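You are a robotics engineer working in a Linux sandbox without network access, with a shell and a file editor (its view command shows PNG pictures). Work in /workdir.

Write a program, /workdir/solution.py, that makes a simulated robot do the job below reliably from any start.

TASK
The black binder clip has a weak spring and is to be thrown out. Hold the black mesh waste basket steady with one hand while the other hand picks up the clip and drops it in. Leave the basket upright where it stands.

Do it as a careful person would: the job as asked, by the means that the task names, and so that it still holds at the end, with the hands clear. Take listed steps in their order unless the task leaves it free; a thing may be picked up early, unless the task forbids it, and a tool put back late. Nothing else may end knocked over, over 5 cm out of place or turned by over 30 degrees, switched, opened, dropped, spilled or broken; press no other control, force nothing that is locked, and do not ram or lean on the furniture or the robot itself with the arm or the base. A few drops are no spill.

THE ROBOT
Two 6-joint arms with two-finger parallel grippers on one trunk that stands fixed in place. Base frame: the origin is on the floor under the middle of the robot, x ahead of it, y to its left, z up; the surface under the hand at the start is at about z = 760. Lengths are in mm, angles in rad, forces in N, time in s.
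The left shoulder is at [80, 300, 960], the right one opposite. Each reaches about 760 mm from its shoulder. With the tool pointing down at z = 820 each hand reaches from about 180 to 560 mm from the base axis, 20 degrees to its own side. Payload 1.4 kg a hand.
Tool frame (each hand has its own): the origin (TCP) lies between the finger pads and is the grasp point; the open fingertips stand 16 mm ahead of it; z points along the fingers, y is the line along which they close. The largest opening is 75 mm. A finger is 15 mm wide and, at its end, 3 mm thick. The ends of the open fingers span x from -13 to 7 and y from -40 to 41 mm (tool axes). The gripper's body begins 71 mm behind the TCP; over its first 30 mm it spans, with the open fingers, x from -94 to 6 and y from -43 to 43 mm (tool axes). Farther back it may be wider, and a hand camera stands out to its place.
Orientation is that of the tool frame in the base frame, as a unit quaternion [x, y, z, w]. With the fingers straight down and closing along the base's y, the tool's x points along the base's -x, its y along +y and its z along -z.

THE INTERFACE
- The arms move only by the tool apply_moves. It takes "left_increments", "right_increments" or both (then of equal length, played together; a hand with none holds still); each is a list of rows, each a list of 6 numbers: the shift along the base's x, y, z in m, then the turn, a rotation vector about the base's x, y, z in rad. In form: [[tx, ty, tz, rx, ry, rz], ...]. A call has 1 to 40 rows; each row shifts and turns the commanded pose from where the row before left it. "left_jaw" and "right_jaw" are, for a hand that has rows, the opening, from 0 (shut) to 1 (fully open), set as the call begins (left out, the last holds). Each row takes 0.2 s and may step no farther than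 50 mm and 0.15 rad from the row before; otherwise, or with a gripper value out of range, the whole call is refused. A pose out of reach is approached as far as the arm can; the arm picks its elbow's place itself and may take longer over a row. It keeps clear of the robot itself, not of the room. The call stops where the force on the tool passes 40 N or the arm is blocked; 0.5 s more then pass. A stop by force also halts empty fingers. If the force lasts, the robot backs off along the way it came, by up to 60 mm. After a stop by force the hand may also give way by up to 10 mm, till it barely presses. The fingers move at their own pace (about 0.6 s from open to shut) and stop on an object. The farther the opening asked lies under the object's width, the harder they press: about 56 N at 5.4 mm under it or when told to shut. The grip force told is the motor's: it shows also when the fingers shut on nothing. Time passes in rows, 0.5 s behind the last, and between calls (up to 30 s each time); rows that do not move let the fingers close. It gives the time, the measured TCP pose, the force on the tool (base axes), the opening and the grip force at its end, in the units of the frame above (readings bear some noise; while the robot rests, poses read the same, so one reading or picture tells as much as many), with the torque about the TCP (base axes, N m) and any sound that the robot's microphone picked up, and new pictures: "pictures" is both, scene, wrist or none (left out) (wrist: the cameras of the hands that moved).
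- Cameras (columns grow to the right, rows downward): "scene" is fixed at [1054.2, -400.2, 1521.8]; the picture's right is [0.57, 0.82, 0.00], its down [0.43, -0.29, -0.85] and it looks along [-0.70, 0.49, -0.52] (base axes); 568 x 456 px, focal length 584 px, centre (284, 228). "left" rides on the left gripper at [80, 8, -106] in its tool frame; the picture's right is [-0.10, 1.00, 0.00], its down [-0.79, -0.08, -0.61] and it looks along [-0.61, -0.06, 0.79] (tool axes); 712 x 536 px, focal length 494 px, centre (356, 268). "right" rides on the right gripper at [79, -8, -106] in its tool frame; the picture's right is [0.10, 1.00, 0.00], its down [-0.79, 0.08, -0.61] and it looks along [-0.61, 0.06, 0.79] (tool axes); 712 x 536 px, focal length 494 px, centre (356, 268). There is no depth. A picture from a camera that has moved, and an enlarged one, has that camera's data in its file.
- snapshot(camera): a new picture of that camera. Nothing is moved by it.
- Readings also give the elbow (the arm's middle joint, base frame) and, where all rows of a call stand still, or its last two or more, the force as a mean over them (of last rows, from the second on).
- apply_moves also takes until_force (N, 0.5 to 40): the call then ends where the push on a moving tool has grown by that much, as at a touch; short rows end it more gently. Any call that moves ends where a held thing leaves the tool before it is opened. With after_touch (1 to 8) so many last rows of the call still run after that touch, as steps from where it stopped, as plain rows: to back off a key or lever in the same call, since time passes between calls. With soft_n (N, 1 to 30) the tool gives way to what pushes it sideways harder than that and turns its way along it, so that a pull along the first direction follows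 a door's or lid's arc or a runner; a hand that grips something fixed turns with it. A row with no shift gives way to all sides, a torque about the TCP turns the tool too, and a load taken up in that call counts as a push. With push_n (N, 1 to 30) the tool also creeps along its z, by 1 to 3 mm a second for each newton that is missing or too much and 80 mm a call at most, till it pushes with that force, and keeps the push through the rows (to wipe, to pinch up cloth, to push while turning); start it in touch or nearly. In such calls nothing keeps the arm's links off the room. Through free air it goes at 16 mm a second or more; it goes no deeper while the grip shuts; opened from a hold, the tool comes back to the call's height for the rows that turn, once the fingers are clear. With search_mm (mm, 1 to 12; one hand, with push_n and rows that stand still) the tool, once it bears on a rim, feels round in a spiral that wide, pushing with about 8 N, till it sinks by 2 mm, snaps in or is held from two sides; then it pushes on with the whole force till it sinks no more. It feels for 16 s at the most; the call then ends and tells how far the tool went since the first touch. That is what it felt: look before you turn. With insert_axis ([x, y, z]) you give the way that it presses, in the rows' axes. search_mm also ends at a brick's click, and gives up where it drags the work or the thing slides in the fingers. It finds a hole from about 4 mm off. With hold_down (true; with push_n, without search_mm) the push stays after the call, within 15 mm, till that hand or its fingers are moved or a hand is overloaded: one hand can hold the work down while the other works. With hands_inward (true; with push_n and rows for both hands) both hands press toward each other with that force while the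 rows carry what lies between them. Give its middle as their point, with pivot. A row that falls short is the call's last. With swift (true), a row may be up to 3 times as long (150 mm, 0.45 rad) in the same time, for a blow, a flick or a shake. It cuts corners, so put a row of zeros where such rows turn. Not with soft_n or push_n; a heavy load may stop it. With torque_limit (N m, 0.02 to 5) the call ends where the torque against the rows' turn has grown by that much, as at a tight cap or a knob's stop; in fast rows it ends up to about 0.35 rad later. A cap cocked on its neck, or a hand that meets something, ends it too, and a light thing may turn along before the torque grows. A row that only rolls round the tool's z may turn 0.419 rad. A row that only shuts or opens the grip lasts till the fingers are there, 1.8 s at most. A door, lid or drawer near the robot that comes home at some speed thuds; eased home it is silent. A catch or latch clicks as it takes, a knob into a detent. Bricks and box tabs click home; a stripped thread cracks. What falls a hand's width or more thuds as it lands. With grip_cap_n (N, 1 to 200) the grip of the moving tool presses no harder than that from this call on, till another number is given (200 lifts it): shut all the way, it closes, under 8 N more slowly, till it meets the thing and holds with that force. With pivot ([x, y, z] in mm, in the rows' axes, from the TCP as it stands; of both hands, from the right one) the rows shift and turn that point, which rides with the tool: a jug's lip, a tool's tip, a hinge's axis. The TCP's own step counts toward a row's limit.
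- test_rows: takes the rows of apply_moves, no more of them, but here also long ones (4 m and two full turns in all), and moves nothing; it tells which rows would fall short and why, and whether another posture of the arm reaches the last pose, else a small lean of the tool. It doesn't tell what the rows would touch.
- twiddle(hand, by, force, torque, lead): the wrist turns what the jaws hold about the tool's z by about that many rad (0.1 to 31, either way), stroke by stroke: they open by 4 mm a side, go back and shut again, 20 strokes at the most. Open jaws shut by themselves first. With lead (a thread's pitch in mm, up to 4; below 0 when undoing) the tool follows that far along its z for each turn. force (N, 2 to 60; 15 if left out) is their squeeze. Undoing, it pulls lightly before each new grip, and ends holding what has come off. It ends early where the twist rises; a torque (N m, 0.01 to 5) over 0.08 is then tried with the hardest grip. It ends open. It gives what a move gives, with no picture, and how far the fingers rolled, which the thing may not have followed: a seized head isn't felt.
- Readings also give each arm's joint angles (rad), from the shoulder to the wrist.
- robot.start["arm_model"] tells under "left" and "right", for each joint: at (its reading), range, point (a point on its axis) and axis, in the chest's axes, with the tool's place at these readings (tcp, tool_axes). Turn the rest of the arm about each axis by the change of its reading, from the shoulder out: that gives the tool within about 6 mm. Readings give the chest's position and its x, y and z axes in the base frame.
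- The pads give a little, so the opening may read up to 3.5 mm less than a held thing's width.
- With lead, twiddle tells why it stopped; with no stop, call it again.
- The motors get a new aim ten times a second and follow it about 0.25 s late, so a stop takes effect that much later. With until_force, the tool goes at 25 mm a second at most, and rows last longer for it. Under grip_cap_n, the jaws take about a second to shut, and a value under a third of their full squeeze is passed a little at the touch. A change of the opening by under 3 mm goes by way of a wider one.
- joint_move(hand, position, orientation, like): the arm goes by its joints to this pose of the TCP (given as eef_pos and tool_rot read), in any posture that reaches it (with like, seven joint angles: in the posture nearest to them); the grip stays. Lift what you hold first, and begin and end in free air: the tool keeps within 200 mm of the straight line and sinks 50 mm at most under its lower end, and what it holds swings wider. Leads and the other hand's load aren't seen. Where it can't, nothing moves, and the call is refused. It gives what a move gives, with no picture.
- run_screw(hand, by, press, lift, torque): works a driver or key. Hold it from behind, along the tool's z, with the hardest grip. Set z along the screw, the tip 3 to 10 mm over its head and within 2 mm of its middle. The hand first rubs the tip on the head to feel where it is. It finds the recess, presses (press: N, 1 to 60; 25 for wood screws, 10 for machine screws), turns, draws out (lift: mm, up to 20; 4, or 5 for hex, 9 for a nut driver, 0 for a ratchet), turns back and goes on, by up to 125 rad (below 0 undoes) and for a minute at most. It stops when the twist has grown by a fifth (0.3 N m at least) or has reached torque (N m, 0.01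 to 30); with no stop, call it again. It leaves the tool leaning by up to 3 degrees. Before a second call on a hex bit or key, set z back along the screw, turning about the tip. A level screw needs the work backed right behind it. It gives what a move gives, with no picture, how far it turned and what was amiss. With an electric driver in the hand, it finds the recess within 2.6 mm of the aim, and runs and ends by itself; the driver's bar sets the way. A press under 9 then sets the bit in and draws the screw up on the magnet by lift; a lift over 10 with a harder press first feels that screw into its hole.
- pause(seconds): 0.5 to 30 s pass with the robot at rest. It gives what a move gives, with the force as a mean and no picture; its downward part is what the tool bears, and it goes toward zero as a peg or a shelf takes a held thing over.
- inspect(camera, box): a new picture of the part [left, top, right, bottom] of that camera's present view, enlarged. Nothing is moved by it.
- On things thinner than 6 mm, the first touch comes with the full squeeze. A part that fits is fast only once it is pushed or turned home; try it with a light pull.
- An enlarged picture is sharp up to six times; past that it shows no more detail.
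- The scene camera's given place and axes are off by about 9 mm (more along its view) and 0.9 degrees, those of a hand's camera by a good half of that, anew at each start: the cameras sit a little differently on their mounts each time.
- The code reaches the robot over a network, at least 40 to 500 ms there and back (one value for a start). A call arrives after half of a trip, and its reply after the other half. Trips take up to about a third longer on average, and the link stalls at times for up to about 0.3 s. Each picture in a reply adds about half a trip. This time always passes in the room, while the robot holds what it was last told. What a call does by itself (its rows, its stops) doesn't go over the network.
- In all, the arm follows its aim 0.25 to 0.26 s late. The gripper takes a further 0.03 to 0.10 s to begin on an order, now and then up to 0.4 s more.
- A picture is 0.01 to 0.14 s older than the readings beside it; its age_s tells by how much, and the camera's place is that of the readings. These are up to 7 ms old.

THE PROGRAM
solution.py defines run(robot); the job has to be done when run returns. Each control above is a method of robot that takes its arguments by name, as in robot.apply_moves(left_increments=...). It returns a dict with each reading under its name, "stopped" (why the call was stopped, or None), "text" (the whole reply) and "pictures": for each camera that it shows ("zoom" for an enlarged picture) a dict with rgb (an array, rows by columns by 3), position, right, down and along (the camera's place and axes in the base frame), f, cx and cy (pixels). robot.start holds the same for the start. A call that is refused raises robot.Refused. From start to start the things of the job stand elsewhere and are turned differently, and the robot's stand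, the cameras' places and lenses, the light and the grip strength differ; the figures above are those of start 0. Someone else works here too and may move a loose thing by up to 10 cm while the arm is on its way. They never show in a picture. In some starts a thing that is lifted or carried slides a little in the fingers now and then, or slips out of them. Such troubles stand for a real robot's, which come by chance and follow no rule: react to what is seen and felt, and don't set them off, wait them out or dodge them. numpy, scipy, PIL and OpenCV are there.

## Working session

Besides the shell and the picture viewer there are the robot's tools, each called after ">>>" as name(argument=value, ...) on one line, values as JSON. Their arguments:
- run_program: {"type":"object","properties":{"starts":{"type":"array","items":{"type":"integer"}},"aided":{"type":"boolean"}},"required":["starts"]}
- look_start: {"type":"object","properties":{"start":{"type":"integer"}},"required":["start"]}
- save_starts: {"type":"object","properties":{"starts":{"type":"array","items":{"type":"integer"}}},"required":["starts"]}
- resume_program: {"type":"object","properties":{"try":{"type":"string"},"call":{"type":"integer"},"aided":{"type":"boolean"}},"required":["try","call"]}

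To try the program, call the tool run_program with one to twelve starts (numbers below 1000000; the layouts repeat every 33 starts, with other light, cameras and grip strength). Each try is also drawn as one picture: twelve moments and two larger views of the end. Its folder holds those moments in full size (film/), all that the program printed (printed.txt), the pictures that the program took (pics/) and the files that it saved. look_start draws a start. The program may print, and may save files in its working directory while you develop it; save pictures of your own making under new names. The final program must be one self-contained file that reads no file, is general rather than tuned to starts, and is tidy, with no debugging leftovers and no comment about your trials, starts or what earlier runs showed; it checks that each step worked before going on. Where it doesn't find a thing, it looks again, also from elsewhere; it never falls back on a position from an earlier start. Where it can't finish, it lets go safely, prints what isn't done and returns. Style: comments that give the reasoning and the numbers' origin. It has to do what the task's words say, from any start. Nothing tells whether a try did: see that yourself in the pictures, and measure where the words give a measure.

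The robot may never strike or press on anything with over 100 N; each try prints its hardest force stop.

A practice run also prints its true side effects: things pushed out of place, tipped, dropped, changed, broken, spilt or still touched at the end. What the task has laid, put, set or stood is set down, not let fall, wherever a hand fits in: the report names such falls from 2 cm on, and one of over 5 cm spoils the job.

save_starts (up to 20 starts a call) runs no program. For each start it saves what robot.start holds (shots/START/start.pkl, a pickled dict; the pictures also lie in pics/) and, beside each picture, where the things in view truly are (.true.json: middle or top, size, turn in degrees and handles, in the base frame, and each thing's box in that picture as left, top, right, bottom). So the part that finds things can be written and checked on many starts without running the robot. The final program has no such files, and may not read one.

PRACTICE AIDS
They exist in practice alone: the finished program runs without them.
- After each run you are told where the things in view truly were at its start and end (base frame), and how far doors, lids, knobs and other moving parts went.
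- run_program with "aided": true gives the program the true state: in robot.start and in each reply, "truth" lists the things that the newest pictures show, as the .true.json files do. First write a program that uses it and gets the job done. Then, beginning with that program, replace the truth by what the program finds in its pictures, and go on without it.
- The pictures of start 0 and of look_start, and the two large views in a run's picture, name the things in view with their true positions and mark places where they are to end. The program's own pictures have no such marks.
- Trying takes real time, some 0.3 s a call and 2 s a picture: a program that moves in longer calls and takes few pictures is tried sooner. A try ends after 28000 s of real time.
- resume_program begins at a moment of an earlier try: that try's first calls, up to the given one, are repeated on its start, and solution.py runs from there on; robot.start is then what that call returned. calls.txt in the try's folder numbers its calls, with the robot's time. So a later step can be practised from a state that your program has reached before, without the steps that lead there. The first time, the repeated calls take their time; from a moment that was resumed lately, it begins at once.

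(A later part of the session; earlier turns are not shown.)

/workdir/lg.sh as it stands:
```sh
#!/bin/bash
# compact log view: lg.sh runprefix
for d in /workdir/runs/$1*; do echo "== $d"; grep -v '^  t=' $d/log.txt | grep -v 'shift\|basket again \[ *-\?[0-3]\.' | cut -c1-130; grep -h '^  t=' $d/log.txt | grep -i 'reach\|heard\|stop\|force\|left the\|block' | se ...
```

>>> run_program(starts=[26,0,13,6,1,2,5,7], aided=true)

```text
start 26: the program ran to its end; ended at 72 s after 31 calls; force stops 0; side effects: none; picture: runs/011_start26/film.png
truly, at the start (base frame, mm): waste paper basket middle [648.0, -31.0, 908.0], turned -135.0 degrees; binder clip middle [704.0, 220.0, 771.0], turned 26.0 degrees; console power button middle [694.0, -336.0, 790.0], slid to -0.0 (shut 0.0, open 1.0); track nine pan knob middle [633.0, 417.0, 678.0], turned to 135.0 degrees (shut 0.0, open 270.0); track six pan knob middle [656.0, 393.0, 678.0], turned to 135.0 degrees (shut 0.0, open 270.0); top c piano key middle [568.0, 494.0, 645.0], turned to -0.0 degrees (shut 0.0, open 3.0); track three pan knob middle [679.0, 369.0, 678.0], turned to 135.0 degrees (shut 0.0, open 270.0); track five pan knob middle [679.0, 415.0, 678.0], turned to 135.0 degrees (shut 0.0, open 270.0); high b piano key middle [577.0, 515.0, 645.0], turned to -0.0 degrees (shut 0.0, open 3.0); console eject button middle [754.0, -272.0, 790.0], slid to -0.0 (shut 0.0, open 1.0); high a sharp piano key middle [611.0, 496.0, 652.0], turned to -0.0 degrees (shut 0.0, open 3.0); track two pan knob middle [701.0, 391.0, 678.0], turned to 135.0 degrees (shut 0.0, open 270.0); tempo dial middle [737.0, -439.0, 991.0], turned to 135.0 degrees (shut 0.0, open 270.0); high a piano key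 middle [595.0, 532.0, 645.0], turned to -0.0 degrees (shut 0.0, open 3.0); high g sharp piano key middle [629.0, 514.0, 652.0], turned to -0.0 degrees (shut 0.0, open 3.0); track one pan knob middle [724.0, 412.0, 678.0], turned to 135.0 degrees (shut 0.0, open 270.0)
truly, at the end (base frame, mm): waste paper basket middle [641.0, -33.0, 908.0], turned -132.0 degrees; binder clip middle [603.0, 19.0, 775.0], turned 52.0 degrees; drum click button middle [812.0, -322.0, 967.0], slid to -0.0 (shut 0.0, open 1.0); drum undo button middle [833.0, -299.0, 967.0], slid to -0.0 (shut 0.0, open 1.0); drum solo button middle [827.0, -335.0, 979.0], slid to -0.0 (shut 0.0, open 1.0); tempo dial middle [737.0, -439.0, 991.0], turned to 135.0 degrees (shut 0.0, open 270.0); drum erase button middle [854.0, -276.0, 967.0], slid to -0.0 (shut 0.0, open 1.0); drum kit button middle [848.0, -312.0, 979.0], slid to -0.0 (shut 0.0, open 1.0); drum bass button middle [841.0, -348.0, 990.0], slid to -0.0 (shut 0.0, open 1.0); drum hold button middle [869.0, -289.0, 979.0], slid to -0.0 (shut 0.0, open 1.0); drum drums button middle [862.0, -325.0, 990.0], slid to -0.0 (shut 0.0, open 1.0); drum stop button middle [875.0, -253.0, 967.0], slid to -0.0 (shut 0.0, open 1.0); drum shift button middle [883.0, -303.0, 990.0], slid to -0.0 (shut 0.0, open 1.0); drum tap button middle [890.0, -267.0, 979.0], slid to -0.0 (shut 0.0, open 1.0); drum pad six middle [835.0, -413.0, 1013.0], slid to -0.0 (shut 0.0, open 1.0); drum record button middle [897.0, -231.0, 967.0], slid to -0.0 (shut 0.0, open 1.0)
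truly, parts that move: console power button slides from 0 (shut) to 1 (open) mm: -0 at the start, -0 to -0 on the way, -0 at the end; track nine pan knob turns from 0 (shut) to 270 (open) degrees: 135 at the start, 135 to 135 on the way, 135 at the end; track six pan knob turns from 0 (shut) to 270 (open) degrees: 135 at the start, 135 to 135 on the way, 135 at the end; top c piano key turns from 0 (shut) to 3 (open) degrees: -0 at the start, -0 to -0 on the way, -0 at the end; track three pan knob turns from 0 (shut) to 270 (open) degrees: 135 at the start, 135 to 135 on the way, 135 at the end; track five pan knob turns from 0 (shut) to 270 (open) degrees: 135 at the start, 135 to 135 on the way, 135 at the end; high b piano key turns from 0 (shut) to 3 (open) degrees: -0 at the start, -0 to -0 on the way, -0 at the end; console eject button slides from 0 (shut) to 1 (open) mm: -0 at the start, -0 to -0 on the way, -0 at the end
The clip is in the basket.

start 0: the program ran to its end; ended at 78 s after 30 calls; force stops 0; side effects: none; picture: runs/011_start0/film.png
truly, at the start (base frame, mm): waste paper basket middle [573.0, -105.0, 908.0], turned -135.0 degrees; binder clip middle [630.0, 152.0, 771.0], turned 142.0 degrees; console power button middle [658.0, -371.0, 790.0], slid to -0.0 (shut 0.0, open 1.0); track nine pan knob middle [598.0, 382.0, 678.0], turned to 135.0 degrees (shut 0.0, open 270.0); track six pan knob middle [621.0, 358.0, 678.0], turned to 135.0 degrees (shut 0.0, open 270.0); top c piano key middle [533.0, 459.0, 645.0], turned to -0.0 degrees (shut 0.0, open 3.0); track three pan knob middle [644.0, 334.0, 678.0], turned to 135.0 degrees (shut 0.0, open 270.0); track five pan knob middle [643.0, 379.0, 678.0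], turned to 135.0 degrees (shut 0.0, open 270.0); high b piano key middle [542.0, 480.0, 645.0], turned to -0.0 degrees (shut 0.0, open 3.0); high a sharp piano key middle [575.0, 460.0, 652.0], turned to -0.0 degrees (shut 0.0, open 3.0); track two pan knob middle [666.0, 355.0, 678.0], turned to 135.0 degrees (shut 0.0, open 270.0); high a piano key middle [560.0, 497.0, 645.0], turned to -0.0 degrees (shut 0.0, open 3.0); high g sharp piano key middle [594.0, 478.0, 652.0], turned to -0.0 degrees (shut 0.0, open 3.0); mouse mat middle [619.0, -37.0, 761.0], turned -137.0 degrees; track one pan knob middle [688.0, 377.0, 678.0], turned to 135.0 degrees (shut 0.0, open 270.0); high g piano key middle [577.0, 514.0, 645.0], turned to -0.0 degrees (shut 0.0, open 3.0)
truly, at the end (base frame, mm): waste paper basket middle [576.0, -106.0, 908.0], turned -137.0 degrees; binder clip middle [540.0, -39.0, 775.0], turned 57.0 degrees; tempo dial middle [702.0, -474.0, 991.0], turned to 135.0 degrees (shut 0.0, open 270.0); drum click button middle [777.0, -357.0, 967.0], slid to -0.0 (shut 0.0, open 1.0); drum pad eight middle [745.0, -507.0, 1013.0], slid to -0.0 (shut 0.0, open 1.0); drum solo button middle [791.0, -370.0, 979.0], slid to -0.0 (shut 0.0, open 1.0); drum pad seven middle [772.0, -478.0, 1013.0], slid to -0.0 (shut 0.0, open 1.0); drum undo button middle [798.0, -334.0, 967.0], slid to -0.0 (shut 0.0, open 1.0); drum bass button middle [806.0, -383.0, 990.0], slid to -0.0 (shut 0.0, open 1.0); drum pad six middle [799.0, -449.0, 1013.0], slid to -0.0 (shut 0.0, open 1.0); drum kit button middle [812.0, -347.0, 979.0], slid to -0.0 (shut 0.0, open 1.0); drum pad sixteen middle [768.0, -529.0, 1032.0], slid to -0.0 (shut 0.0, open 1.0); drum drums button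 middle [827.0, -361.0, 990.0], slid to -0.0 (shut 0.0, open 1.0); drum pad fifteen middle [796.0, -500.0, 1032.0], slid to -0.0 (shut 0.0, open 1.0); drum erase button middle [819.0, -311.0, 967.0], slid to -0.0 (shut 0.0, open 1.0); drum pad five middle [826.0, -419.0, 1013.0], slid to -0.0 (shut 0.0, open 1.0)
truly, parts that move: console power button slides from 0 (shut) to 1 (open) mm: -0 at the start, -0 to -0 on the way, -0 at the end; track nine pan knob turns from 0 (shut) to 270 (open) degrees: 135 at the start, 135 to 135 on the way, 135 at the end; track six pan knob turns from 0 (shut) to 270 (open) degrees: 135 at the start, 135 to 135 on the way, 135 at the end; top c piano key turns from 0 (shut) to 3 (open) degrees: -0 at the start, -0 to -0 on the way, -0 at the end; track three pan knob turns from 0 (shut) to 270 (open) degrees: 135 at the start, 135 to 135 on the way, 135 at the end; track five pan knob turns from 0 (shut) to 270 (open) degrees: 135 at the start, 135 to 135 on the way, 135 at the end; high b piano key turns from 0 (shut) to 3 (open) degrees: -0 at the start, -0 to -0 on the way, -0 at the end; high a sharp piano key turns from 0 (shut) to 3 (open) degrees: -0 at the start, -0 to -0 on the way, -0 at the end
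The clip is in the basket.

start 13: the program ran to its end; ended at 72 s after 35 calls; force stops 0; side effects: none; picture: runs/011_start13/film.png
truly, at the start (base frame, mm): waste paper basket middle [574.0, -235.0, 908.0], turned -135.0 degrees; binder clip middle [652.0, 41.0, 771.0], turned -135.0 degrees; track nine pan knob middle [633.0, 346.0, 678.0], turned to 135.0 degrees (shut 0.0, open 270.0); top c piano key middle [568.0, 424.0, 645.0], turned to -0.0 degrees (shut 0.0, open 3.0); track six pan knob middle [656.0, 322.0, 678.0], turned to 135.0 degrees (shut 0.0, open 270.0); high b piano key middle [577.0, 445.0, 645.0], turned to -0.0 degrees (shut 0.0, open 3.0); track eight pan knob middle [656.0, 368.0, 678.0], turned to 135.0 degrees (shut 0.0, open 270.0); high a sharp piano key middle [611.0, 425.0, 652.0], turned to -0.0 degrees (shut 0.0, open 3.0); track three pan knob middle [679.0, 299.0, 678.0], turned to 135.0 degrees (shut 0.0, open 270.0); high a piano key middle [595.0, 461.0, 645.0], turned to -0.0 degrees (shut 0.0, open 3.0); track five pan knob middle [679.0, 344.0, 678.0], turned to 135.0 degrees (shut 0.0, open 270.0); high g sharp piano key middle [629.0, 443.0, 652.0], turned to -0.0 degrees (shut 0.0, open 3.0); track seven pan knob middle [678.0, 389.0, 678.0], turned to 135.0 degrees (shut 0.0, open 270.0); mouse mat middle [620.0, -166.0, 761.0], turned -137.0 degrees; high g piano key middle [613.0, 478.0, 645.0], turned to -0.0 degrees (shut 0.0, open 3.0); track two pan knob middle [701.0, 320.0, 678.0], turned to 135.0 degrees (shut 0.0, open 270.0)
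truly, at the end (base frame, mm): waste paper basket middle [575.0, -234.0, 908.0], turned -136.0 degrees; binder clip middle [577.0, -290.0, 775.0], turned -161.0 degrees; tempo dial middle [737.0, -510.0, 991.0], turned to 135.0 degrees (shut 0.0, open 270.0); drum click button middle [812.0, -392.0, 967.0], slid to -0.0 (shut 0.0, open 1.0); drum pad eight middle [780.0, -543.0, 1013.0], slid to -0.0 (shut 0.0, open 1.0); drum solo button middle [827.0, -406.0, 979.0], slid to -0.0 (shut 0.0, open 1.0); drum pad seven middle [808.0, -513.0, 1013.0], slid to -0.0 (shut 0.0, open 1.0); drum undo button middle [833.0, -370.0, 967.0], slid to -0.0 (shut 0.0, open 1.0); drum bass button middle [841.0, -419.0, 990.0], slid to -0.0 (shut 0.0, open 1.0); drum pad six middle [835.0, -484.0, 1013.0], slid to -0.0 (shut 0.0, open 1.0); drum kit button middle [848.0, -383.0, 979.0], slid to -0.0 (shut 0.0, open 1.0); drum pad sixteen middle [804.0, -564.0, 1032.0], slid to -0.0 (shut 0.0, open 1.0); drum pad fifteen middle [831.0, -535.0, 1032.0], slid to -0.0 (shut 0.0, open 1.0); drum drums button middle [862.0, -396.0, 990.0], slid to -0.0 (shut 0.0, open 1.0); drum erase button middle [854.0, -347.0, 967.0], slid to -0.0 (shut 0.0, open 1.0); drum pad five middle [862.0, -455.0, 1013.0], slid to -0.0 (shut 0.0, open 1.0)
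truly, parts that move: track nine pan knob turns from 0 (shut) to 270 (open) degrees: 135 at the start, 135 to 135 on the way, 135 at the end; top c piano key turns from 0 (shut) to 3 (open) degrees: -0 at the start, -0 to -0 on the way, -0 at the end; track six pan knob turns from 0 (shut) to 270 (open) degrees: 135 at the start, 135 to 135 on the way, 135 at the end; high b piano key turns from 0 (shut) to 3 (open) degrees: -0 at the start, -0 to -0 on the way, -0 at the end; track eight pan knob turns from 0 (shut) to 270 (open) degrees: 135 at the start, 135 to 135 on the way, 135 at the end; high a sharp piano key turns from 0 (shut) to 3 (open) degrees: -0 at the start, -0 to -0 on the way, -0 at the end; track three pan knob turns from 0 (shut) to 270 (open) degrees: 135 at the start, 135 to 135 on the way, 135 at the end; high a piano key turns from 0 (shut) to 3 (open) degrees: -0 at the start, -0 to -0 on the way, -0 at the end
The clip is in the basket.

start 6: the program ran to its end; ended at 124 s after 55 calls; force stops 0; side effects: none; picture: runs/011_start6/film.png
truly, at the start (base frame, mm): waste paper basket middle [581.0, -98.0, 908.0], turned -135.0 degrees; binder clip middle [659.0, 178.0, 771.0], turned -135.0 degrees; track nine pan knob middle [633.0, 417.0, 678.0], turned to 135.0 degrees (shut 0.0, open 270.0); track six pan knob middle [656.0, 393.0, 678.0], turned to 135.0 degrees (shut 0.0, open 270.0); top c piano key middle [568.0, 494.0, 645.0], turned to -0.0 degrees (shut 0.0, open 3.0); track three pan knob middle [679.0, 369.0, 678.0], turned to 135.0 degrees (shut 0.0, open 270.0); track eight pan knob middle [656.0, 438.0, 678.0], turned to 135.0 degrees (shut 0.0, open 270.0); track five pan knob middle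 [679.0, 415.0, 678.0], turned to 135.0 degrees (shut 0.0, open 270.0); high b piano key middle [577.0, 515.0, 645.0], turned to -0.0 degrees (shut 0.0, open 3.0); high a sharp piano key middle [611.0, 496.0, 652.0], turned to -0.0 degrees (shut 0.0, open 3.0); mouse mat middle [627.0, -29.0, 761.0], turned -137.0 degrees; track two pan knob middle [701.0, 391.0, 678.0], turned to 135.0 degrees (shut 0.0, open 270.0); track seven pan knob middle [678.0, 460.0, 678.0], turned to 135.0 degrees (shut 0.0, open 270.0); high a piano key middle [595.0, 532.0, 645.0], turned to -0.0 degrees (shut 0.0, open 3.0); high g sharp piano key middle [629.0, 514.0, 652.0], turned to -0.0 degrees (shut 0.0, open 3.0); computer mouse middle [689.0, 42.0, 784.0], turned -122.0 degrees
truly, at the end (base frame, mm): waste paper basket middle [581.0, -97.0, 908.0], turned -135.0 degrees; binder clip middle [659.0, 178.0, 771.0], turned -135.0 degrees; computer mouse middle [689.0, 42.0, 784.0], turned -122.0 degrees; keyboard right key middle [793.0, 290.0, 778.0], slid to -0.0 (shut 0.0, open 3.0); left mouse button middle [726.0, 31.0, 788.0], slid to -0.0 (shut 0.0, open 1.0); mouse wheel middle [719.0, 20.0, 789.0], turned to 0.0 degrees (shut 0.0, open 360.0); right mouse button middle [711.0, 8.0, 788.0], slid to -0.0 (shut 0.0, open 1.0); keyboard page down key middle [832.0, 249.0, 783.0], slid to -0.0 (shut 0.0, open 3.0); keyboard page up key middle [845.0, 235.0, 784.0], slid to -0.0 (shut 0.0, open 3.0); keyboard end key middle [846.0, 262.0, 783.0], slid to -0.0 (shut 0.0, open 3.0); keyboard pause key middle [861.0, 218.0, 787.0], slid to -0.0 (shut 0.0, open 3.0); keyboard home key middle [859.0, 248.0, 784.0], slid to -0.0 (shut 0.0, open 3.0); mouse mat middle [627.0, -29.0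, 761.0], turned -136.0 degrees; keyboard delete key middle [860.0, 275.0, 783.0], slid to -0.0 (shut 0.0, open 3.0); keyboard scroll key middle [875.0, 231.0, 787.0], slid to -0.0 (shut 0.0, open 3.0); keyboard insert key middle [873.0, 261.0, 784.0], slid to -0.0 (shut 0.0, open 3.0)
truly, parts that move: track nine pan knob turns from 0 (shut) to 270 (open) degrees: 135 at the start, 135 to 135 on the way, 135 at the end; track six pan knob turns from 0 (shut) to 270 (open) degrees: 135 at the start, 135 to 135 on the way, 135 at the end; top c piano key turns from 0 (shut) to 3 (open) degrees: -0 at the start, -0 to -0 on the way, -0 at the end; track three pan knob turns from 0 (shut) to 270 (open) degrees: 135 at the start, 135 to 135 on the way, 135 at the end; track eight pan knob turns from 0 (shut) to 270 (open) degrees: 135 at the start, 135 to 135 on the way, 135 at the end; track five pan knob turns from 0 (shut) to 270 (open) degrees: 135 at the start, 135 to 135 on the way, 135 at the end; high b piano key turns from 0 (shut) to 3 (open) degrees: -0 at the start, -0 to -0 on the way, -0 at the end; high a sharp piano key turns from 0 (shut) to 3 (open) degrees: -0 at the start, -0 to -0 on the way, -0 at the end
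Not done: the clip is not in the basket, because the clip could not be brought into the basket

start 1: the program ran to its end; ended at 71 s after 35 calls; force stops 0; side effects: none; picture: runs/011_start1/film.png
truly, at the start (base frame, mm): waste paper basket middle [486.0, -193.0, 908.0], turned -135.0 degrees; binder clip middle [564.0, 83.0, 771.0], turned -135.0 degrees; track nine pan knob middle [598.0, 382.0, 678.0], turned to 135.0 degrees (shut 0.0, open 270.0); console power button middle [658.0, -371.0, 790.0], slid to -0.0 (shut 0.0, open 1.0); track six pan knob middle [621.0, 358.0, 678.0], turned to 135.0 degrees (shut 0.0, open 270.0); top c piano key middle [533.0, 459.0, 645.0], turned to -0.0 degrees (shut 0.0, open 3.0); track eight pan knob middle [620.0, 403.0, 678.0], turned to 135.0 degrees (shut 0.0, open 270.0); track three pan knob middle [644.0, 334.0, 678.0], turned to 135.0 degrees (shut 0.0, open 270.0); track five pan knob middle [643.0, 379.0, 678.0], turned to 135.0 degrees (shut 0.0, open 270.0); high b piano key middle [542.0, 480.0, 645.0], turned to -0.0 degrees (shut 0.0, open 3.0); high a sharp piano key middle [575.0, 460.0, 652.0], turned to -0.0 degrees (shut 0.0, open 3.0); track two pan knob middle [666.0, 355.0, 678.0], turned to 135.0 degrees (shut 0.0, open 270.0); high a piano key middle [560.0, 497.0, 645.0], turned to -0.0 degrees (shut 0.0, open 3.0); tempo dial middle [702.0, -474.0, 991.0], turned to 135.0 degrees (shut 0.0, open 270.0); mouse mat middle [532.0, -124.0, 761.0], turned -137.0 degrees; high g sharp piano key middle [594.0, 478.0, 652.0], turned to -0.0 degrees (shut 0.0, open 3.0)
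truly, at the end (base frame, mm): waste paper basket middle [488.0, -190.0, 908.0], turned -132.0 degrees; binder clip middle [504.0, -185.0, 775.0], turned -123.0 degrees; tempo dial middle [702.0, -474.0, 991.0], turned to 135.0 degrees (shut 0.0, open 270.0); drum click button middle [777.0, -357.0, 967.0], slid to -0.0 (shut 0.0, open 1.0); drum pad eight middle [745.0, -507.0, 1013.0], slid to -0.0 (shut 0.0, open 1.0); drum solo button middle [791.0, -370.0, 979.0], slid to -0.0 (shut 0.0, open 1.0); drum pad seven middle [772.0, -478.0, 1013.0], slid to -0.0 (shut 0.0, open 1.0); mouse mat middle [532.0, -124.0, 761.0], turned -136.0 degrees; drum undo button middle [798.0, -334.0, 967.0], slid to -0.0 (shut 0.0, open 1.0); drum bass button middle [806.0, -383.0, 990.0], slid to -0.0 (shut 0.0, open 1.0); drum pad six middle [799.0, -449.0, 1013.0], slid to -0.0 (shut 0.0, open 1.0); right mouse button middle [616.0, -87.0, 788.0], slid to -0.0 (shut 0.0, open 1.0); computer mouse middle [593.0, -54.0, 784.0], turned -122.0 degrees; drum kit button middle [812.0, -347.0, 979.0], slid to -0.0 (shut 0.0, open 1.0); drum pad sixteen middle [768.0, -529.0, 1032.0], slid to -0.0 (shut 0.0, open 1.0); mouse wheel middle [623.0, -75.0, 789.0], turned to 0.0 degrees (shut 0.0, open 360.0)
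truly, parts that move: track nine pan knob turns from 0 (shut) to 270 (open) degrees: 135 at the start, 135 to 135 on the way, 135 at the end; console power button slides from 0 (shut) to 1 (open) mm: -0 at the start, -0 to -0 on the way, -0 at the end; track six pan knob turns from 0 (shut) to 270 (open) degrees: 135 at the start, 135 to 135 on the way, 135 at the end; top c piano key turns from 0 (shut) to 3 (open) degrees: -0 at the start, -0 to -0 on the way, -0 at the end; track eight pan knob turns from 0 (shut) to 270 (open) degrees: 135 at the start, 135 to 135 on the way, 135 at the end; track three pan knob turns from 0 (shut) to 270 (open) degrees: 135 at the start, 135 to 135 on the way, 135 at the end; track five pan knob turns from 0 (shut) to 270 (open) degrees: 135 at the start, 135 to 135 on the way, 135 at the end; high b piano key turns from 0 (shut) to 3 (open) degrees: -0 at the start, -0 to -0 on the way, -0 at the end
The clip is in the basket.

start 2: the program ran to its end; ended at 72 s after 30 calls; force stops 0; side effects: none; picture: runs/011_start2/film.png
truly, at the start (base frame, mm): waste paper basket middle [472.0, -133.0, 908.0], turned -135.0 degrees; binder clip middle [545.0, 125.0, 771.0], turned 140.0 degrees; track nine pan knob middle [633.0, 346.0, 678.0], turned to 135.0 degrees (shut 0.0, open 270.0); top c piano key middle [568.0, 424.0, 645.0], turned to -0.0 degrees (shut 0.0, open 3.0); track six pan knob middle [656.0, 322.0, 678.0], turned to 135.0 degrees (shut 0.0, open 270.0); high b piano key middle [577.0, 445.0, 645.0], turned to -0.0 degrees (shut 0.0, open 3.0); track eight pan knob middle [656.0, 368.0, 678.0], turned to 135.0 degrees (shut 0.0, open 270.0); mouse mat middle [518.0, -64.0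, 761.0], turned -137.0 degrees; high a sharp piano key middle [611.0, 425.0, 652.0], turned to -0.0 degrees (shut 0.0, open 3.0); track three pan knob middle [679.0, 299.0, 678.0], turned to 135.0 degrees (shut 0.0, open 270.0); high a piano key middle [595.0, 461.0, 645.0], turned to -0.0 degrees (shut 0.0, open 3.0); track five pan knob middle [679.0, 344.0, 678.0], turned to 135.0 degrees (shut 0.0, open 270.0); computer mouse middle [580.0, 6.0, 784.0], turned -122.0 degrees; high g sharp piano key middle [629.0, 443.0, 652.0], turned to -0.0 degrees (shut 0.0, open 3.0); track seven pan knob middle [678.0, 389.0, 678.0], turned to 135.0 degrees (shut 0.0, open 270.0); track two pan knob middle [701.0, 320.0, 678.0], turned to 135.0 degrees (shut 0.0, open 270.0)
truly, at the end (base frame, mm): waste paper basket middle [473.0, -132.0, 908.0], turned -135.0 degrees; binder clip middle [408.0, -96.0, 775.0], turned 32.0 degrees; mouse mat middle [518.0, -64.0, 761.0], turned -136.0 degrees; tempo dial middle [737.0, -510.0, 991.0], turned to 135.0 degrees (shut 0.0, open 270.0); computer mouse middle [580.0, 6.0, 784.0], turned -122.0 degrees; right mouse button middle [602.0, -27.0, 788.0], slid to -0.0 (shut 0.0, open 1.0); drum click button middle [812.0, -392.0, 967.0], slid to -0.0 (shut 0.0, open 1.0); left mouse button middle [617.0, -4.0, 788.0], slid to -0.0 (shut 0.0, open 1.0); drum undo button middle [833.0, -370.0, 967.0], slid to -0.0 (shut 0.0, open 1.0); drum solo button middle [827.0, -406.0, 979.0], slid to -0.0 (shut 0.0, open 1.0)
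truly, parts that move: track nine pan knob turns from 0 (shut) to 270 (open) degrees: 135 at the start, 135 to 135 on the way, 135 at the end; top c piano key turns from 0 (shut) to 3 (open) degrees: -0 at the start, -0 to -0 on the way, -0 at the end; track six pan knob turns from 0 (shut) to 270 (open) degrees: 135 at the start, 135 to 135 on the way, 135 at the end; high b piano key turns from 0 (shut) to 3 (open) degrees: -0 at the start, -0 to -0 on the way, -0 at the end; track eight pan knob turns from 0 (shut) to 270 (open) degrees: 135 at the start, 135 to 135 on the way, 135 at the end; high a sharp piano key turns from 0 (shut) to 3 (open) degrees: -0 at the start, -0 to -0 on the way, -0 at the end; track three pan knob turns from 0 (shut) to 270 (open) degrees: 135 at the start, 135 to 135 on the way, 135 at the end; high a piano key turns from 0 (shut) to 3 (open) degrees: -0 at the start, -0 to -0 on the way, -0 at the end
The clip is in the basket.

start 5: the program ran to its end; ended at 83 s after 38 calls; force stops 0; side effects: none; picture: runs/011_start5/film.png
truly, at the start (base frame, mm): waste paper basket middle [581.0, -27.0, 908.0], turned -135.0 degrees; binder clip middle [622.0, 205.0, 771.0], turned -50.0 degrees; console power button middle [623.0, -336.0, 790.0], slid to -0.0 (shut 0.0, open 1.0); track nine pan knob middle [563.0, 417.0, 678.0], turned to 135.0 degrees (shut 0.0, open 270.0); track six pan knob middle [586.0, 393.0, 678.0], turned to 135.0 degrees (shut 0.0, open 270.0); console eject button middle [683.0, -272.0, 790.0], slid to -0.0 (shut 0.0, open 1.0); track three pan knob middle [608.0, 369.0, 678.0], turned to 135.0 degrees (shut 0.0, open 270.0); track eight pan knob middle [585.0, 438.0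, 678.0], turned to 135.0 degrees (shut 0.0, open 270.0); track five pan knob middle [608.0, 415.0, 678.0], turned to 135.0 degrees (shut 0.0, open 270.0); top c piano key middle [497.0, 494.0, 645.0], turned to -0.0 degrees (shut 0.0, open 3.0); track two pan knob middle [631.0, 391.0, 678.0], turned to 135.0 degrees (shut 0.0, open 270.0); track seven pan knob middle [607.0, 460.0, 678.0], turned to 135.0 degrees (shut 0.0, open 270.0); high a sharp piano key middle [540.0, 496.0, 652.0], turned to -0.0 degrees (shut 0.0, open 3.0); high b piano key middle [506.0, 515.0, 645.0], turned to -0.0 degrees (shut 0.0, open 3.0); track four pan knob middle [630.0, 436.0, 678.0], turned to 135.0 degrees (shut 0.0, open 270.0); keyboard right key middle [722.0, 290.0, 778.0], slid to -0.0 (shut 0.0, open 3.0)
truly, at the end (base frame, mm): waste paper basket middle [582.0, -27.0, 908.0], turned -135.0 degrees; binder clip middle [594.0, -18.0, 775.0], turned -119.0 degrees; drum drums button middle [791.0, -325.0, 990.0], slid to -0.0 (shut 0.0, open 1.0); drum tap button middle [819.0, -267.0, 979.0], slid to -0.0 (shut 0.0, open 1.0); drum shift button middle [812.0, -303.0, 990.0], slid to -0.0 (shut 0.0, open 1.0); drum record button middle [826.0, -231.0, 967.0], slid to -0.0 (shut 0.0, open 1.0); drum roll button middle [833.0, -280.0, 990.0], slid to -0.0 (shut 0.0, open 1.0); drum swing button middle [840.0, -244.0, 979.0], slid to -0.0 (shut 0.0, open 1.0); drum pad controller middle [795.0, -360.0, 992.0], turned -133.0 degrees; drum play button middle [847.0, -208.0, 967.0], slid to -0.0 (shut 0.0, open 1.0); drum pad four middle [818.0, -354.0, 1013.0], slid to -0.0 (shut 0.0, open 1.0); drum copy button middle [854.0, -257.0, 990.0], slid to -0.0 (shut 0.0, open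 1.0); drum loop button middle [861.0, -221.0, 979.0], slid to -0.0 (shut 0.0, open 1.0); drum pad three middle [845.0, -325.0, 1013.0], slid to -0.0 (shut 0.0, open 1.0); drum mute button middle [876.0, -234.0, 990.0], slid to -0.0 (shut 0.0, open 1.0); drum pad two middle [873.0, -296.0, 1013.0], slid to -0.0 (shut 0.0, open 1.0)
truly, parts that move: console power button slides from 0 (shut) to 1 (open) mm: -0 at the start, -0 to -0 on the way, -0 at the end; track nine pan knob turns from 0 (shut) to 270 (open) degrees: 135 at the start, 135 to 135 on the way, 135 at the end; track six pan knob turns from 0 (shut) to 270 (open) degrees: 135 at the start, 135 to 135 on the way, 135 at the end; console eject button slides from 0 (shut) to 1 (open) mm: -0 at the start, -0 to -0 on the way, -0 at the end; track three pan knob turns from 0 (shut) to 270 (open) degrees: 135 at the start, 135 to 135 on the way, 135 at the end; track eight pan knob turns from 0 (shut) to 270 (open) degrees: 135 at the start, 135 to 135 on the way, 135 at the end; track five pan knob turns from 0 (shut) to 270 (open) degrees: 135 at the start, 135 to 135 on the way, 135 at the end; top c piano key turns from 0 (shut) to 3 (open) degrees: -0 at the start, -0 to -0 on the way, -0 at the end
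The clip is in the basket.

start 7: the program ran to its end; ended at 93 s after 42 calls; force stops 0; side effects: none; picture: runs/011_start7/film.png
truly, at the start (base frame, mm): waste paper basket middle [433.0, -245.0, 908.0], turned -135.0 degrees; binder clip middle [498.0, 8.0, 771.0], turned 160.0 degrees
truly, at the end (base frame, mm): waste paper basket middle [434.0, -244.0, 908.0], turned -136.0 degrees; binder clip middle [496.0, -236.0, 775.0], turned 66.0 degrees; tempo dial middle [702.0, -474.0, 991.0], turned to 135.0 degrees (shut 0.0, open 270.0); right studio speaker middle [566.0, -807.0, 1141.0], turned -172.0 degrees; isolation pad middle [559.0, -802.0, 1000.0], turned -172.0 degrees; drum pad eight middle [745.0, -507.0, 1013.0], slid to -0.0 (shut 0.0, open 1.0); mouse mat middle [479.0, -177.0, 761.0], turned -137.0 degrees; computer mouse middle [541.0, -106.0, 784.0], turned -122.0 degrees; drum pad sixteen middle [768.0, -529.0, 1032.0], slid to -0.0 (shut 0.0, open 1.0); drum pad seven middle [772.0, -478.0, 1013.0], slid to -0.0 (shut 0.0, open 1.0); drum pad fifteen middle [796.0, -500.0, 1032.0], slid to -0.0 (shut 0.0, open 1.0); drum pad six middle [799.0, -449.0, 1013.0], slid to -0.0 (shut 0.0, open 1.0); foam wedge middle [767.0, -448.0, 963.0], turned -133.0 degrees
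truly, parts that move: console power button slides from 0 (shut) to 1 (open) mm: -0 at the start, -0 to -0 on the way, -0 at the end; right mouse button slides from 0 (shut) to 1 (open) mm: -0 at the start, -0 to -0 on the way, -0 at the end; left mouse button slides from 0 (shut) to 1 (open) mm: -0 at the start, -0 to -0 on the way, -0 at the end; tempo dial turns from 0 (shut) to 270 (open) degrees: 135 at the start, 135 to 135 on the way, 135 at the end; drum pad eight slides from 0 (shut) to 1 (open) mm: -0 at the start, -0 to -0 on the way, -0 at the end; drum pad seven slides from 0 (shut) to 1 (open) mm: -0 at the start, -0 to -0 on the way, -0 at the end; drum click button slides from 0 (shut) to 1 (open) mm: -0 at the start, -0 to -0 on the way, -0 at the end; drum pad sixteen slides from 0 (shut) to 1 (open) mm: -0 at the start, -0 to -0 on the way, -0 at the end
The clip is in the basket.
```

```bash
cd /workdir && ./lg.sh 011_start6 | head -50; for s in 26 0 13 1 2 5 7; do ./lg.sh 011_start$s | grep -v TRUE | grep 'follow\|grasp\|==\|hold\|stop\|reach' | sed 's/rest 0//' ; done | cut -c1-110
```

```text
== /workdir/runs/011_start6
  TRUE waste paper basket [581.0, -98.0, 908.0] -135.0 0
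  TRUE binder clip [659.0, 178.0, 771.0] -135.0 1
  TRUE computer mouse [689.0, 42.0, 784.0] -122.0 0
basket [ 594.1 -111.  1042.3] 0.54
spot None 0.76 #0 [667.2 168.6 764.5] yaw 225 rest 0 q 0.78
rim [ 586.   -96.2 1056.9] [-8.1 14.7 14.6] 0.55 [1.  0.4]
rim [ 580.6  -94.4 1057.8] [-5.3  1.9  0.8] 0.50 [-0.4 -1.7]
rim [ 569.2  -94.2 1060.3] [-11.5   0.2   2.5] 0.45 [ 0.4 -0.8]
hold miss [-0.2 -1.5  0. ]
grasp [ 5. 39.  3.] room 103 height 30 spare 29 cost 1.3
  TRUE waste paper basket [582.0, -97.0, 909.0] -135.0 0
follow [-16.3  19.1 -10.5] #4 [651.  187.7 754. ] yaw 224 rest 0 q 0.36
spot left 0.44 #5 [648.1 190.6 755.7] yaw 222 rest 0 q 0.46
spot None 0.81 #6 [666.1 169.1 761.4] yaw 225 rest 0 q 0.79
grasp [ 5. 39.  0.] room 106 height 29 spare 25 cost 1.1
  TRUE waste paper basket [582.0, -96.0, 909.0] -135.0 0
follow [-14.7  22.2  -7.5] #7 [651.4 191.3 753.9] yaw 224 rest 0 q 0.34
spot None 0.81 #8 [665.8 169.2 760.9] yaw 225 rest 0 q 0.80
grasp [ 5. 39.  0.] room 106 height 29 spare 25 cost 1.1
  TRUE waste paper basket [582.0, -96.0, 909.0] -135.0 1
follow [-13.9  22.   -7.6] #9 [651.9 191.2 753.3] yaw 223 rest 0 q 0.33
spot None 0.81 #10 [666.4 168.9 762.1] yaw 225 rest 0 q 0.80
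grasp [ 5. 39.  0.] room 106 height 29 spare 24 cost 1.1
follow [-14.1  21.8  -9.1] #11 [652.2 190.8 753. ] yaw 222 rest 0 q 0.37
spot None 0.81 #12 [666.3 169.  762. ] yaw 225 rest 0 q 0.80
grasp [ 5. 39.  0.] room 106 height 29 spare 24 cost 1.1
follow [-13.6  20.9  -9.8] #13 [652.7 189.9 752.2] yaw 222 rest 0 q 0.35
spot None 0.81 #14 [666.4 168.9 762.1] yaw 225 rest 0 q 0.80
grasp [ 5. 39.  0.] room 106 height 29 spare 24 cost 1.1
follow [-14.6  21.7  -9.2] #15 [651.7 190.6 752.9] yaw 222 rest 0 q 0.39
spot left 0.41 #16 [650.5 191.8 754.3] yaw 222 rest 0 q 0.46
spot None 0.81 #17 [666.1 169.1 761.6] yaw 225 rest 0 q 0.80
grasp [ 5. 39.  0.] room 106 height 29 spare 24 cost 1.1
  TRUE waste paper basket [582.0, -95.0, 909.0] -135.0 1
follow [-15.6  22.5  -7.4] #18 [650.5 191.6 754.1] yaw 222 rest 0 q 0.44
spot left 0.45 #19 [649.4 192.8 755.3] yaw 222 rest 0 q 0.47
spot None 0.81 #20 [666.2 169.  761.8] yaw 225 rest 0 q 0.80
== /workdir/runs/011_start26
hold miss [0.1 3.8 0. ]
grasp [20. 45.  6.] room 86 height 16 spare 21 cost 5.4
follow [ 14.5 -11.5   3.2] #4 [715.2 205.3 763.6] yaw 26  q 0.70
grasp [20. 48.  9.] room 75 height 10 spare 20 cost 7.4
follow [-3.1 -0.6  1.3] #5 [712.1 204.7 764.9] yaw 24  q 0.63
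follow [-0.2  0.  -3.8] #6 [711.9 204.7 761.1] yaw 24  q 0.48
grasp miss across 1.3 along -2.4 height 4.5
  t=70.1 r n=10 d=[ 0.   0.  93.6]  -> [ 643.2 -160.6 1131.2]   ['right hand out of reach, approached as far a
== /workdir/runs/011_start0
hold miss [-0.4 -2.1  0. ]
grasp [-10.  30.  -9.] room 53 height 55 spare 23 cost 3.3
follow [18.1 -4.7  3.8] #4 [649.9 154.4 767.4] yaw 147  q 0.69
grasp [-15.  33. -12.] room 47 height 49 spare 23 cost 5.5
follow [-0.3  5.9 -0.8] #5 [649.5 160.3 766.6] yaw 147  q 0.74
follow [-2.2  3.9  0.6] #6 [647.3 164.1 767.2] yaw 149  q 0.71
grasp miss across -2.8 along 1.1 height -3.7
  t=73.6 r n=10 d=[ 0.   0.  96.8]  -> [ 574.2 -230.9 1119.1]   ["right hand out of reach, approached as far a
  t=74.9 r n=4 d=[-0.5  1.4 10.3]  -> [ 572.1 -231.1 1115.5]   ["right hand out of reach, approached as far as
== /workdir/runs/011_start13
hold miss [-1.6 -4.9 -2. ]
grasp [ 5. 42.  0.] room 145 height 21 spare 29 cost 1.7
follow [-16.3 -17.   -9.4] #4 [634.4  51.4 759.3] yaw 223  q 0.73
grasp [ 5. 39.  0.] room 127 height 29 spare 27 cost 1.0
follow [ 4.5  3.2 -1.5] #5 [638.9  54.6 757.8] yaw 224  q 0.65
follow [ 3.3  2.4 -2.1] #6 [642.3  57.1 755.7] yaw 223  q 0.76
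grasp miss across -6.3 along -1.3 height 4.6
== /workdir/runs/011_start1
hold miss [-0.2 -1.5 -4.7]
grasp [ 0. 18.  0.] room 89 height 75 spare 34 cost -0.1
follow [8.5 3.1 5.8] #6 [552.5  82.5 768.1] yaw 227  q 0.77
grasp [ 0. 18.  0.] room 95 height 75 spare 27 cost -0.1
follow [-1.5  1.7 -2.3] #7 [551.   84.2 765.8] yaw 228  q 0.73
follow [-0.8  1.7 -0.2] #8 [550.2  85.9 765.6] yaw 225  q 0.65
grasp miss across -4.0 along -0.4 height 0.7
== /workdir/runs/011_start13
hold miss [-1.6 -4.9 -2. ]
grasp [ 5. 42.  0.] room 145 height 21 spare 29 cost 1.7
follow [-16.3 -17.   -9.4] #4 [634.4  51.4 759.3] yaw 223  q 0.73
grasp [ 5. 39.  0.] room 127 height 29 spare 27 cost 1.0
follow [ 4.5  3.2 -1.5] #5 [638.9  54.6 757.8] yaw 224  q 0.65
follow [ 3.3  2.4 -2.1] #6 [642.3  57.1 755.7] yaw 223  q 0.76
grasp miss across -6.3 along -1.3 height 4.6
== /workdir/runs/011_start2
hold miss [-0.  -0.5 -1. ]
grasp [ 0.  9. -3.] room 57 height 74 spare 42 cost -0.0
follow [18.8 -6.5 -8.2] #4 [553.2 136.9 760.6] yaw 139  q 0.79
grasp [-5. 15. -3.] room 52 height 75 spare 35 cost 0.1
follow [ 15.3 -26.6  -0. ] #5 [568.5 110.3 760.6] yaw 135  q 0.56
follow [ 0.7 -0.7  1. ] #6 [569.1 109.7 761.6] yaw 135  q 0.84
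grasp miss across 1.6 along -2.1 height 0.4
== /workdir/runs/011_start26
hold miss [0.1 3.8 0. ]
grasp [20. 45.  6.] room 86 height 16 spare 21 cost 5.4
follow [ 14.5 -11.5   3.2] #4 [715.2 205.3 763.6] yaw 26  q 0.70
grasp [20. 48.  9.] room 75 height 10 spare 20 cost 7.4
follow [-3.1 -0.6  1.3] #5 [712.1 204.7 764.9] yaw 24  q 0.63
follow [-0.2  0.  -3.8] #6 [711.9 204.7 761.1] yaw 24  q 0.48
grasp miss across 1.3 along -2.4 height 4.5
  t=70.1 r n=10 d=[ 0.   0.  93.6]  -> [ 643.2 -160.6 1131.2]   ['right hand out of reach, approached as far a
== /workdir/runs/011_start5
hold miss [-0.   0.2  0. ]
grasp [-5. 18. -9.] room 34 height 74 spare 29 cost 2.4
follow [5.3 4.3 2.5] #4 [610.8 192.  764.9] yaw 309  q 0.79
grasp [-5. 18. -9.] room 37 height 74 spare 24 cost 2.2
follow [38.5 31.6  2.5] #5 [649.4 223.7 767.4] yaw 307  q 0.33
grasp [-10.  33.  -6.] room 49 height 47 spare 29 cost 1.9
follow [ 0.4  1.4 -0.2] #7 [654.  225.  765.7] yaw 310  q 0.82
grasp [-10.  33.  -6.] room 51 height 47 spare 29 cost 1.8
follow [-0.7  1.9 -0.7] #8 [653.3 226.9 765. ] yaw 311  q 0.84
follow [-0.7 -0.1 -0.4] #9 [652.6 226.8 764.6] yaw 310  q 0.82
grasp miss across -1.3 along -1.4 height 0.2
== /workdir/runs/011_start7
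hold miss [-1.  -3.9 -0.6]
grasp [ 10. -18.  -3.] room 96 height 45 spare 33 cost 1.0
follow [-29.4  -3.8  -3.9] #4 [496.5  20.8 761.9] yaw 157  q 0.70
grasp [ 5. -6. -3.] room 58 height 63 spare 41 cost -0.1
follow [ -3.3 -21.9   3.6] #5 [493.2  -1.1 765.5] yaw 159  q 0.20
grasp [  5. -12.  -3.] room 44 height 54 spare 40 cost -0.0
follow [ 0.9 -1.1 -1.1] #7 [490.3  -6.5 762.8] yaw 158  q 0.78
grasp [  5. -12.  -3.] room 43 height 54 spare 40 cost -0.0
follow [ 1.2 -2.1 -1.4] #8 [491.5  -8.6 761.4] yaw 157  q 0.78
follow [ 1.3 -0.5  1.4] #9 [492.8  -9.1 762.8] yaw 157  q 0.72
grasp miss across 3.9 along 0.8 height 1.7
```

```bash
cd /workdir && python3 -c "
import cv2
a=cv2.imread('runs/011_start6/fits.png'); cv2.imwrite('pics/m.png',a[300:900])"
```

```text
(no output)
```

View /workdir/pics/m.png

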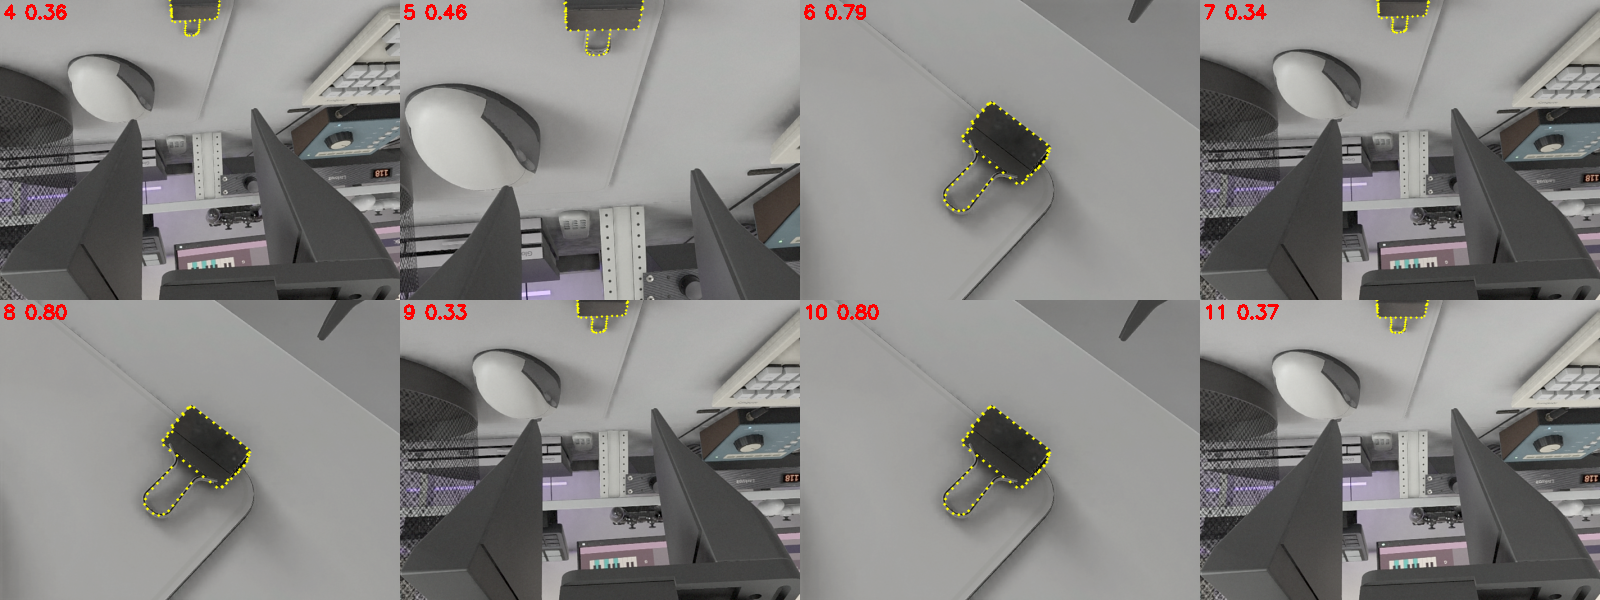

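```bash
cd /workdir && for d in runs/011_* runs/008_*; do echo $d $(grep 'p_n=15' $d/log.txt | sed 's/.*->//' | cut -c1-80) '|' $(grep 'TRUE waste' $d/log.txt | sed 's/.*basket//' | sed -n '1p;2p;$p'); done; grep -v 'again\|shift' runs/011_start6/log.txt | sed -n 5,20p | cut -c1-150
```

```text
runs/011_start0 [ 573.5 -227.5 1031.7] lag [-0.6 -5.4 2. ] gap 13.3 F [-2. -0.1 -0.7] | [573.0, -105.0, 908.0] -135.0 0 [575.0, -105.0, 909.0] -136.0 0 [576.0, -105.0, 909.0] -137.0 0
runs/011_start1 [ 465.2 -315.4 1033.8] lag [ 0. -0.3 -1.2] gap 9.6 F [ 0.2 -0.2 -0.6] | [486.0, -193.0, 908.0] -135.0 0 [486.0, -193.0, 908.0] -135.0 0
runs/011_start13 [ 538.2 -349.3 1033.6] lag [-0.6 -6.9 1.3] gap 7.5 F [ 2.5 -0.6 1. ] | [574.0, -235.0, 908.0] -135.0 0 [575.0, -233.0, 909.0] -136.0 1 [575.0, -233.0, 909.0] -136.0 0
runs/011_start2 [ 469.1 -256.9 1036. ] lag [ 1.2 -1.9 -1.4] gap 8.1 F [-0.5 -0.9 0.6] | [472.0, -133.0, 908.0] -135.0 0 [473.0, -131.0, 909.0] -135.0 0 [473.0, -131.0, 909.0] -135.0 0
runs/011_start26 [ 645. -156.9 1026.6] lag [-0.1 -5.6 6.1] gap 9.8 F [-0.2 0.5 -0.2] | [648.0, -31.0, 908.0] -135.0 0 [641.0, -32.0, 908.0] -132.0 0 [641.0, -32.0, 908.0] -132.0 0
runs/011_start5 [ 620. -142. 1030.5] lag [ 1. -0.9 -1.8] gap 10.6 F [-1.4 -1. -0.8] | [581.0, -27.0, 908.0] -135.0 0 [582.0, -27.0, 908.0] -135.0 0 [582.0, -27.0, 908.0] -135.0 0
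runs/011_start6 [ 568. -218.2 1049.8] lag [-1.5 -1.1 3.8] gap 7.6 F [ 2.8 -0.4 0.3] | [581.0, -98.0, 908.0] -135.0 0 [582.0, -97.0, 909.0] -135.0 0 [582.0, -95.0, 909.0] -135.0 1
runs/011_start7 [ 401.7 -363.6 1038.9] lag [-0.8 -3.9 1. ] gap 6.3 F [1.3 0.9 2.8] | [433.0, -245.0, 908.0] -135.0 0 [434.0, -244.0, 909.0] -136.0 0 [435.0, -243.0, 909.0] -136.0 0
runs/008_start0 [ 564.3 -228.3 1036.9] lag [-1.4 -2.6 5.4] gap 10.9 F [2.9 1.2 0.9] | [573.0, -105.0, 908.0] -135.0 0 [574.0, -106.0, 908.0] -135.0 0 [575.0, -104.0, 909.0] -135.0 1
runs/008_start18 [ 490.9 -305.2 1047.8] lag [-2.4 -2.5 3.3] gap 8.4 F [ 1.4 -0.1 0.7] | [499.0, -180.0, 908.0] -135.0 0 [497.0, -180.0, 908.0] -134.0 0 [497.0, -180.0, 909.0] -134.0 0
runs/008_start24 [ 614.6 -187.2 1043.2] lag [-0.5 1.4 6.9] gap 10.3 F [ 2.9 1.8 -0.2] | [617.0, -62.0, 908.0] -135.0 0 [617.0, -61.0, 908.0] -135.0 0 [617.0, -60.0, 908.0] -136.0 0
runs/008_start25 [ 575.1 -315.3 1045.3] lag [-1. -4.1 4. ] gap 6.6 F [ 2.6 -0.3 0.8] | [607.0, -197.0, 908.0] -135.0 0 [608.0, -197.0, 909.0] -136.0 0 [608.0, -197.0, 909.0] -136.0 0
runs/008_start26 [ 646.5 -157.4 1028.4] lag [ 0.4 -4.5 7.1] gap 10.3 F [ 3.7 1.1 -0.4] | [648.0, -31.0, 908.0] -135.0 0 [645.0, -32.0, 908.0] -134.0 0 [644.0, -33.0, 908.0] -134.0 0
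runs/008_start3 [ 569.4 -4.1 1040.1] lag [ 1.4 -2.2 -2.3] gap 8.0 F [-1.6 0.3 0.4] | [530.0, 119.0, 908.0] -90.0 0 [528.0, 119.0, 909.0] -88.0 1 [528.0, 119.0, 909.0] -88.0 1
spot None 0.76 #0 [667.2 168.6 764.5] yaw 225 rest 0 q 0.78
  t=12.7 r n=20 d=[182.7  63.7 227.6] jaw=1.0 -> [ 578.4 -240.2 1115.9] lag [ 2.5  3.4 -3.6] gap 75.0 F [-4.4 -1.  -1.5]  
  t=14.8 r n=1 d=[0. 0. 0.] res=wrist -> [ 578.4 -240.1 1116. ] lag [ 2.5  3.3 -3.7] gap 75.0 F [-5.5 -1.8 -3.5]  
rim [ 586.   -96.2 1056.9] [-8.1 14.7 14.6] 0.55 [1.  0.4]
  t=17.6 r n=5 d=[ -5.6  18.  -29.1]  -> [ 576.3 -219.6 1077.1] lag [-1.1  0.9  6.2] gap 75.0 F [-0.9 -0.8 -2.4]  
  t=19.8 r n=1 d=[0. 0. 0.] res=wrist -> [ 576.2 -219.6 1077.4] lag [-1.   0.9  5.9] gap 75.0 F [3.1 0.2 0.8]  
rim [ 580.6  -94.4 1057.8] [-5.3  1.9  0.8] 0.50 [-0.4 -1.7]
  t=24.3 r n=7 d=[ -8.8  -0.6 -29.6]  -> [ 567.8 -219.7 1047.8] lag [-1.3  0.4  5.8] gap 75.0 F [5.1 0.  2.6]  
  t=26.5 r n=1 d=[0. 0. 0.] res=wrist -> [ 567.7 -219.7 1047.8] lag [-1.2  0.4  5.8] gap 75.0 F [4.8 1.1 1.8]  
rim [ 569.2  -94.2 1060.3] [-11.5   0.2   2.5] 0.45 [ 0.4 -0.8]
hold miss [-0.2 -1.5  0. ]
  t=33.9 r n=3 d=[0. 0. 0.] p_n=15 jaw=0.0 -> [ 568.  -218.2 1049.8] lag [-1.5 -1.1  3.8] gap 7.6 F [ 2.8 -0.4  0.3]  
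grasp [ 5. 39.  3.] room 103 height 30 spare 29 cost 1.3
  t=38.5 l n=15 d=[221.1 -95.2 -15.8] jaw=0.74 -> [614.7 207.5 872.1] lag [ 3.5 -3.3 -2.5] gap 56.0 F [-6.4  0.7 -0.5]  
  t=39.5 l n=1 d=[0. 0. 0.] res=wrist -> [614.8 207.5 872.1] lag [ 3.4 -3.3 -2.5] gap 56.0 F [-6.5  0.6  0.3]  
  TRUE waste paper basket [582.0, -97.0, 909.0] -135.0 0
```

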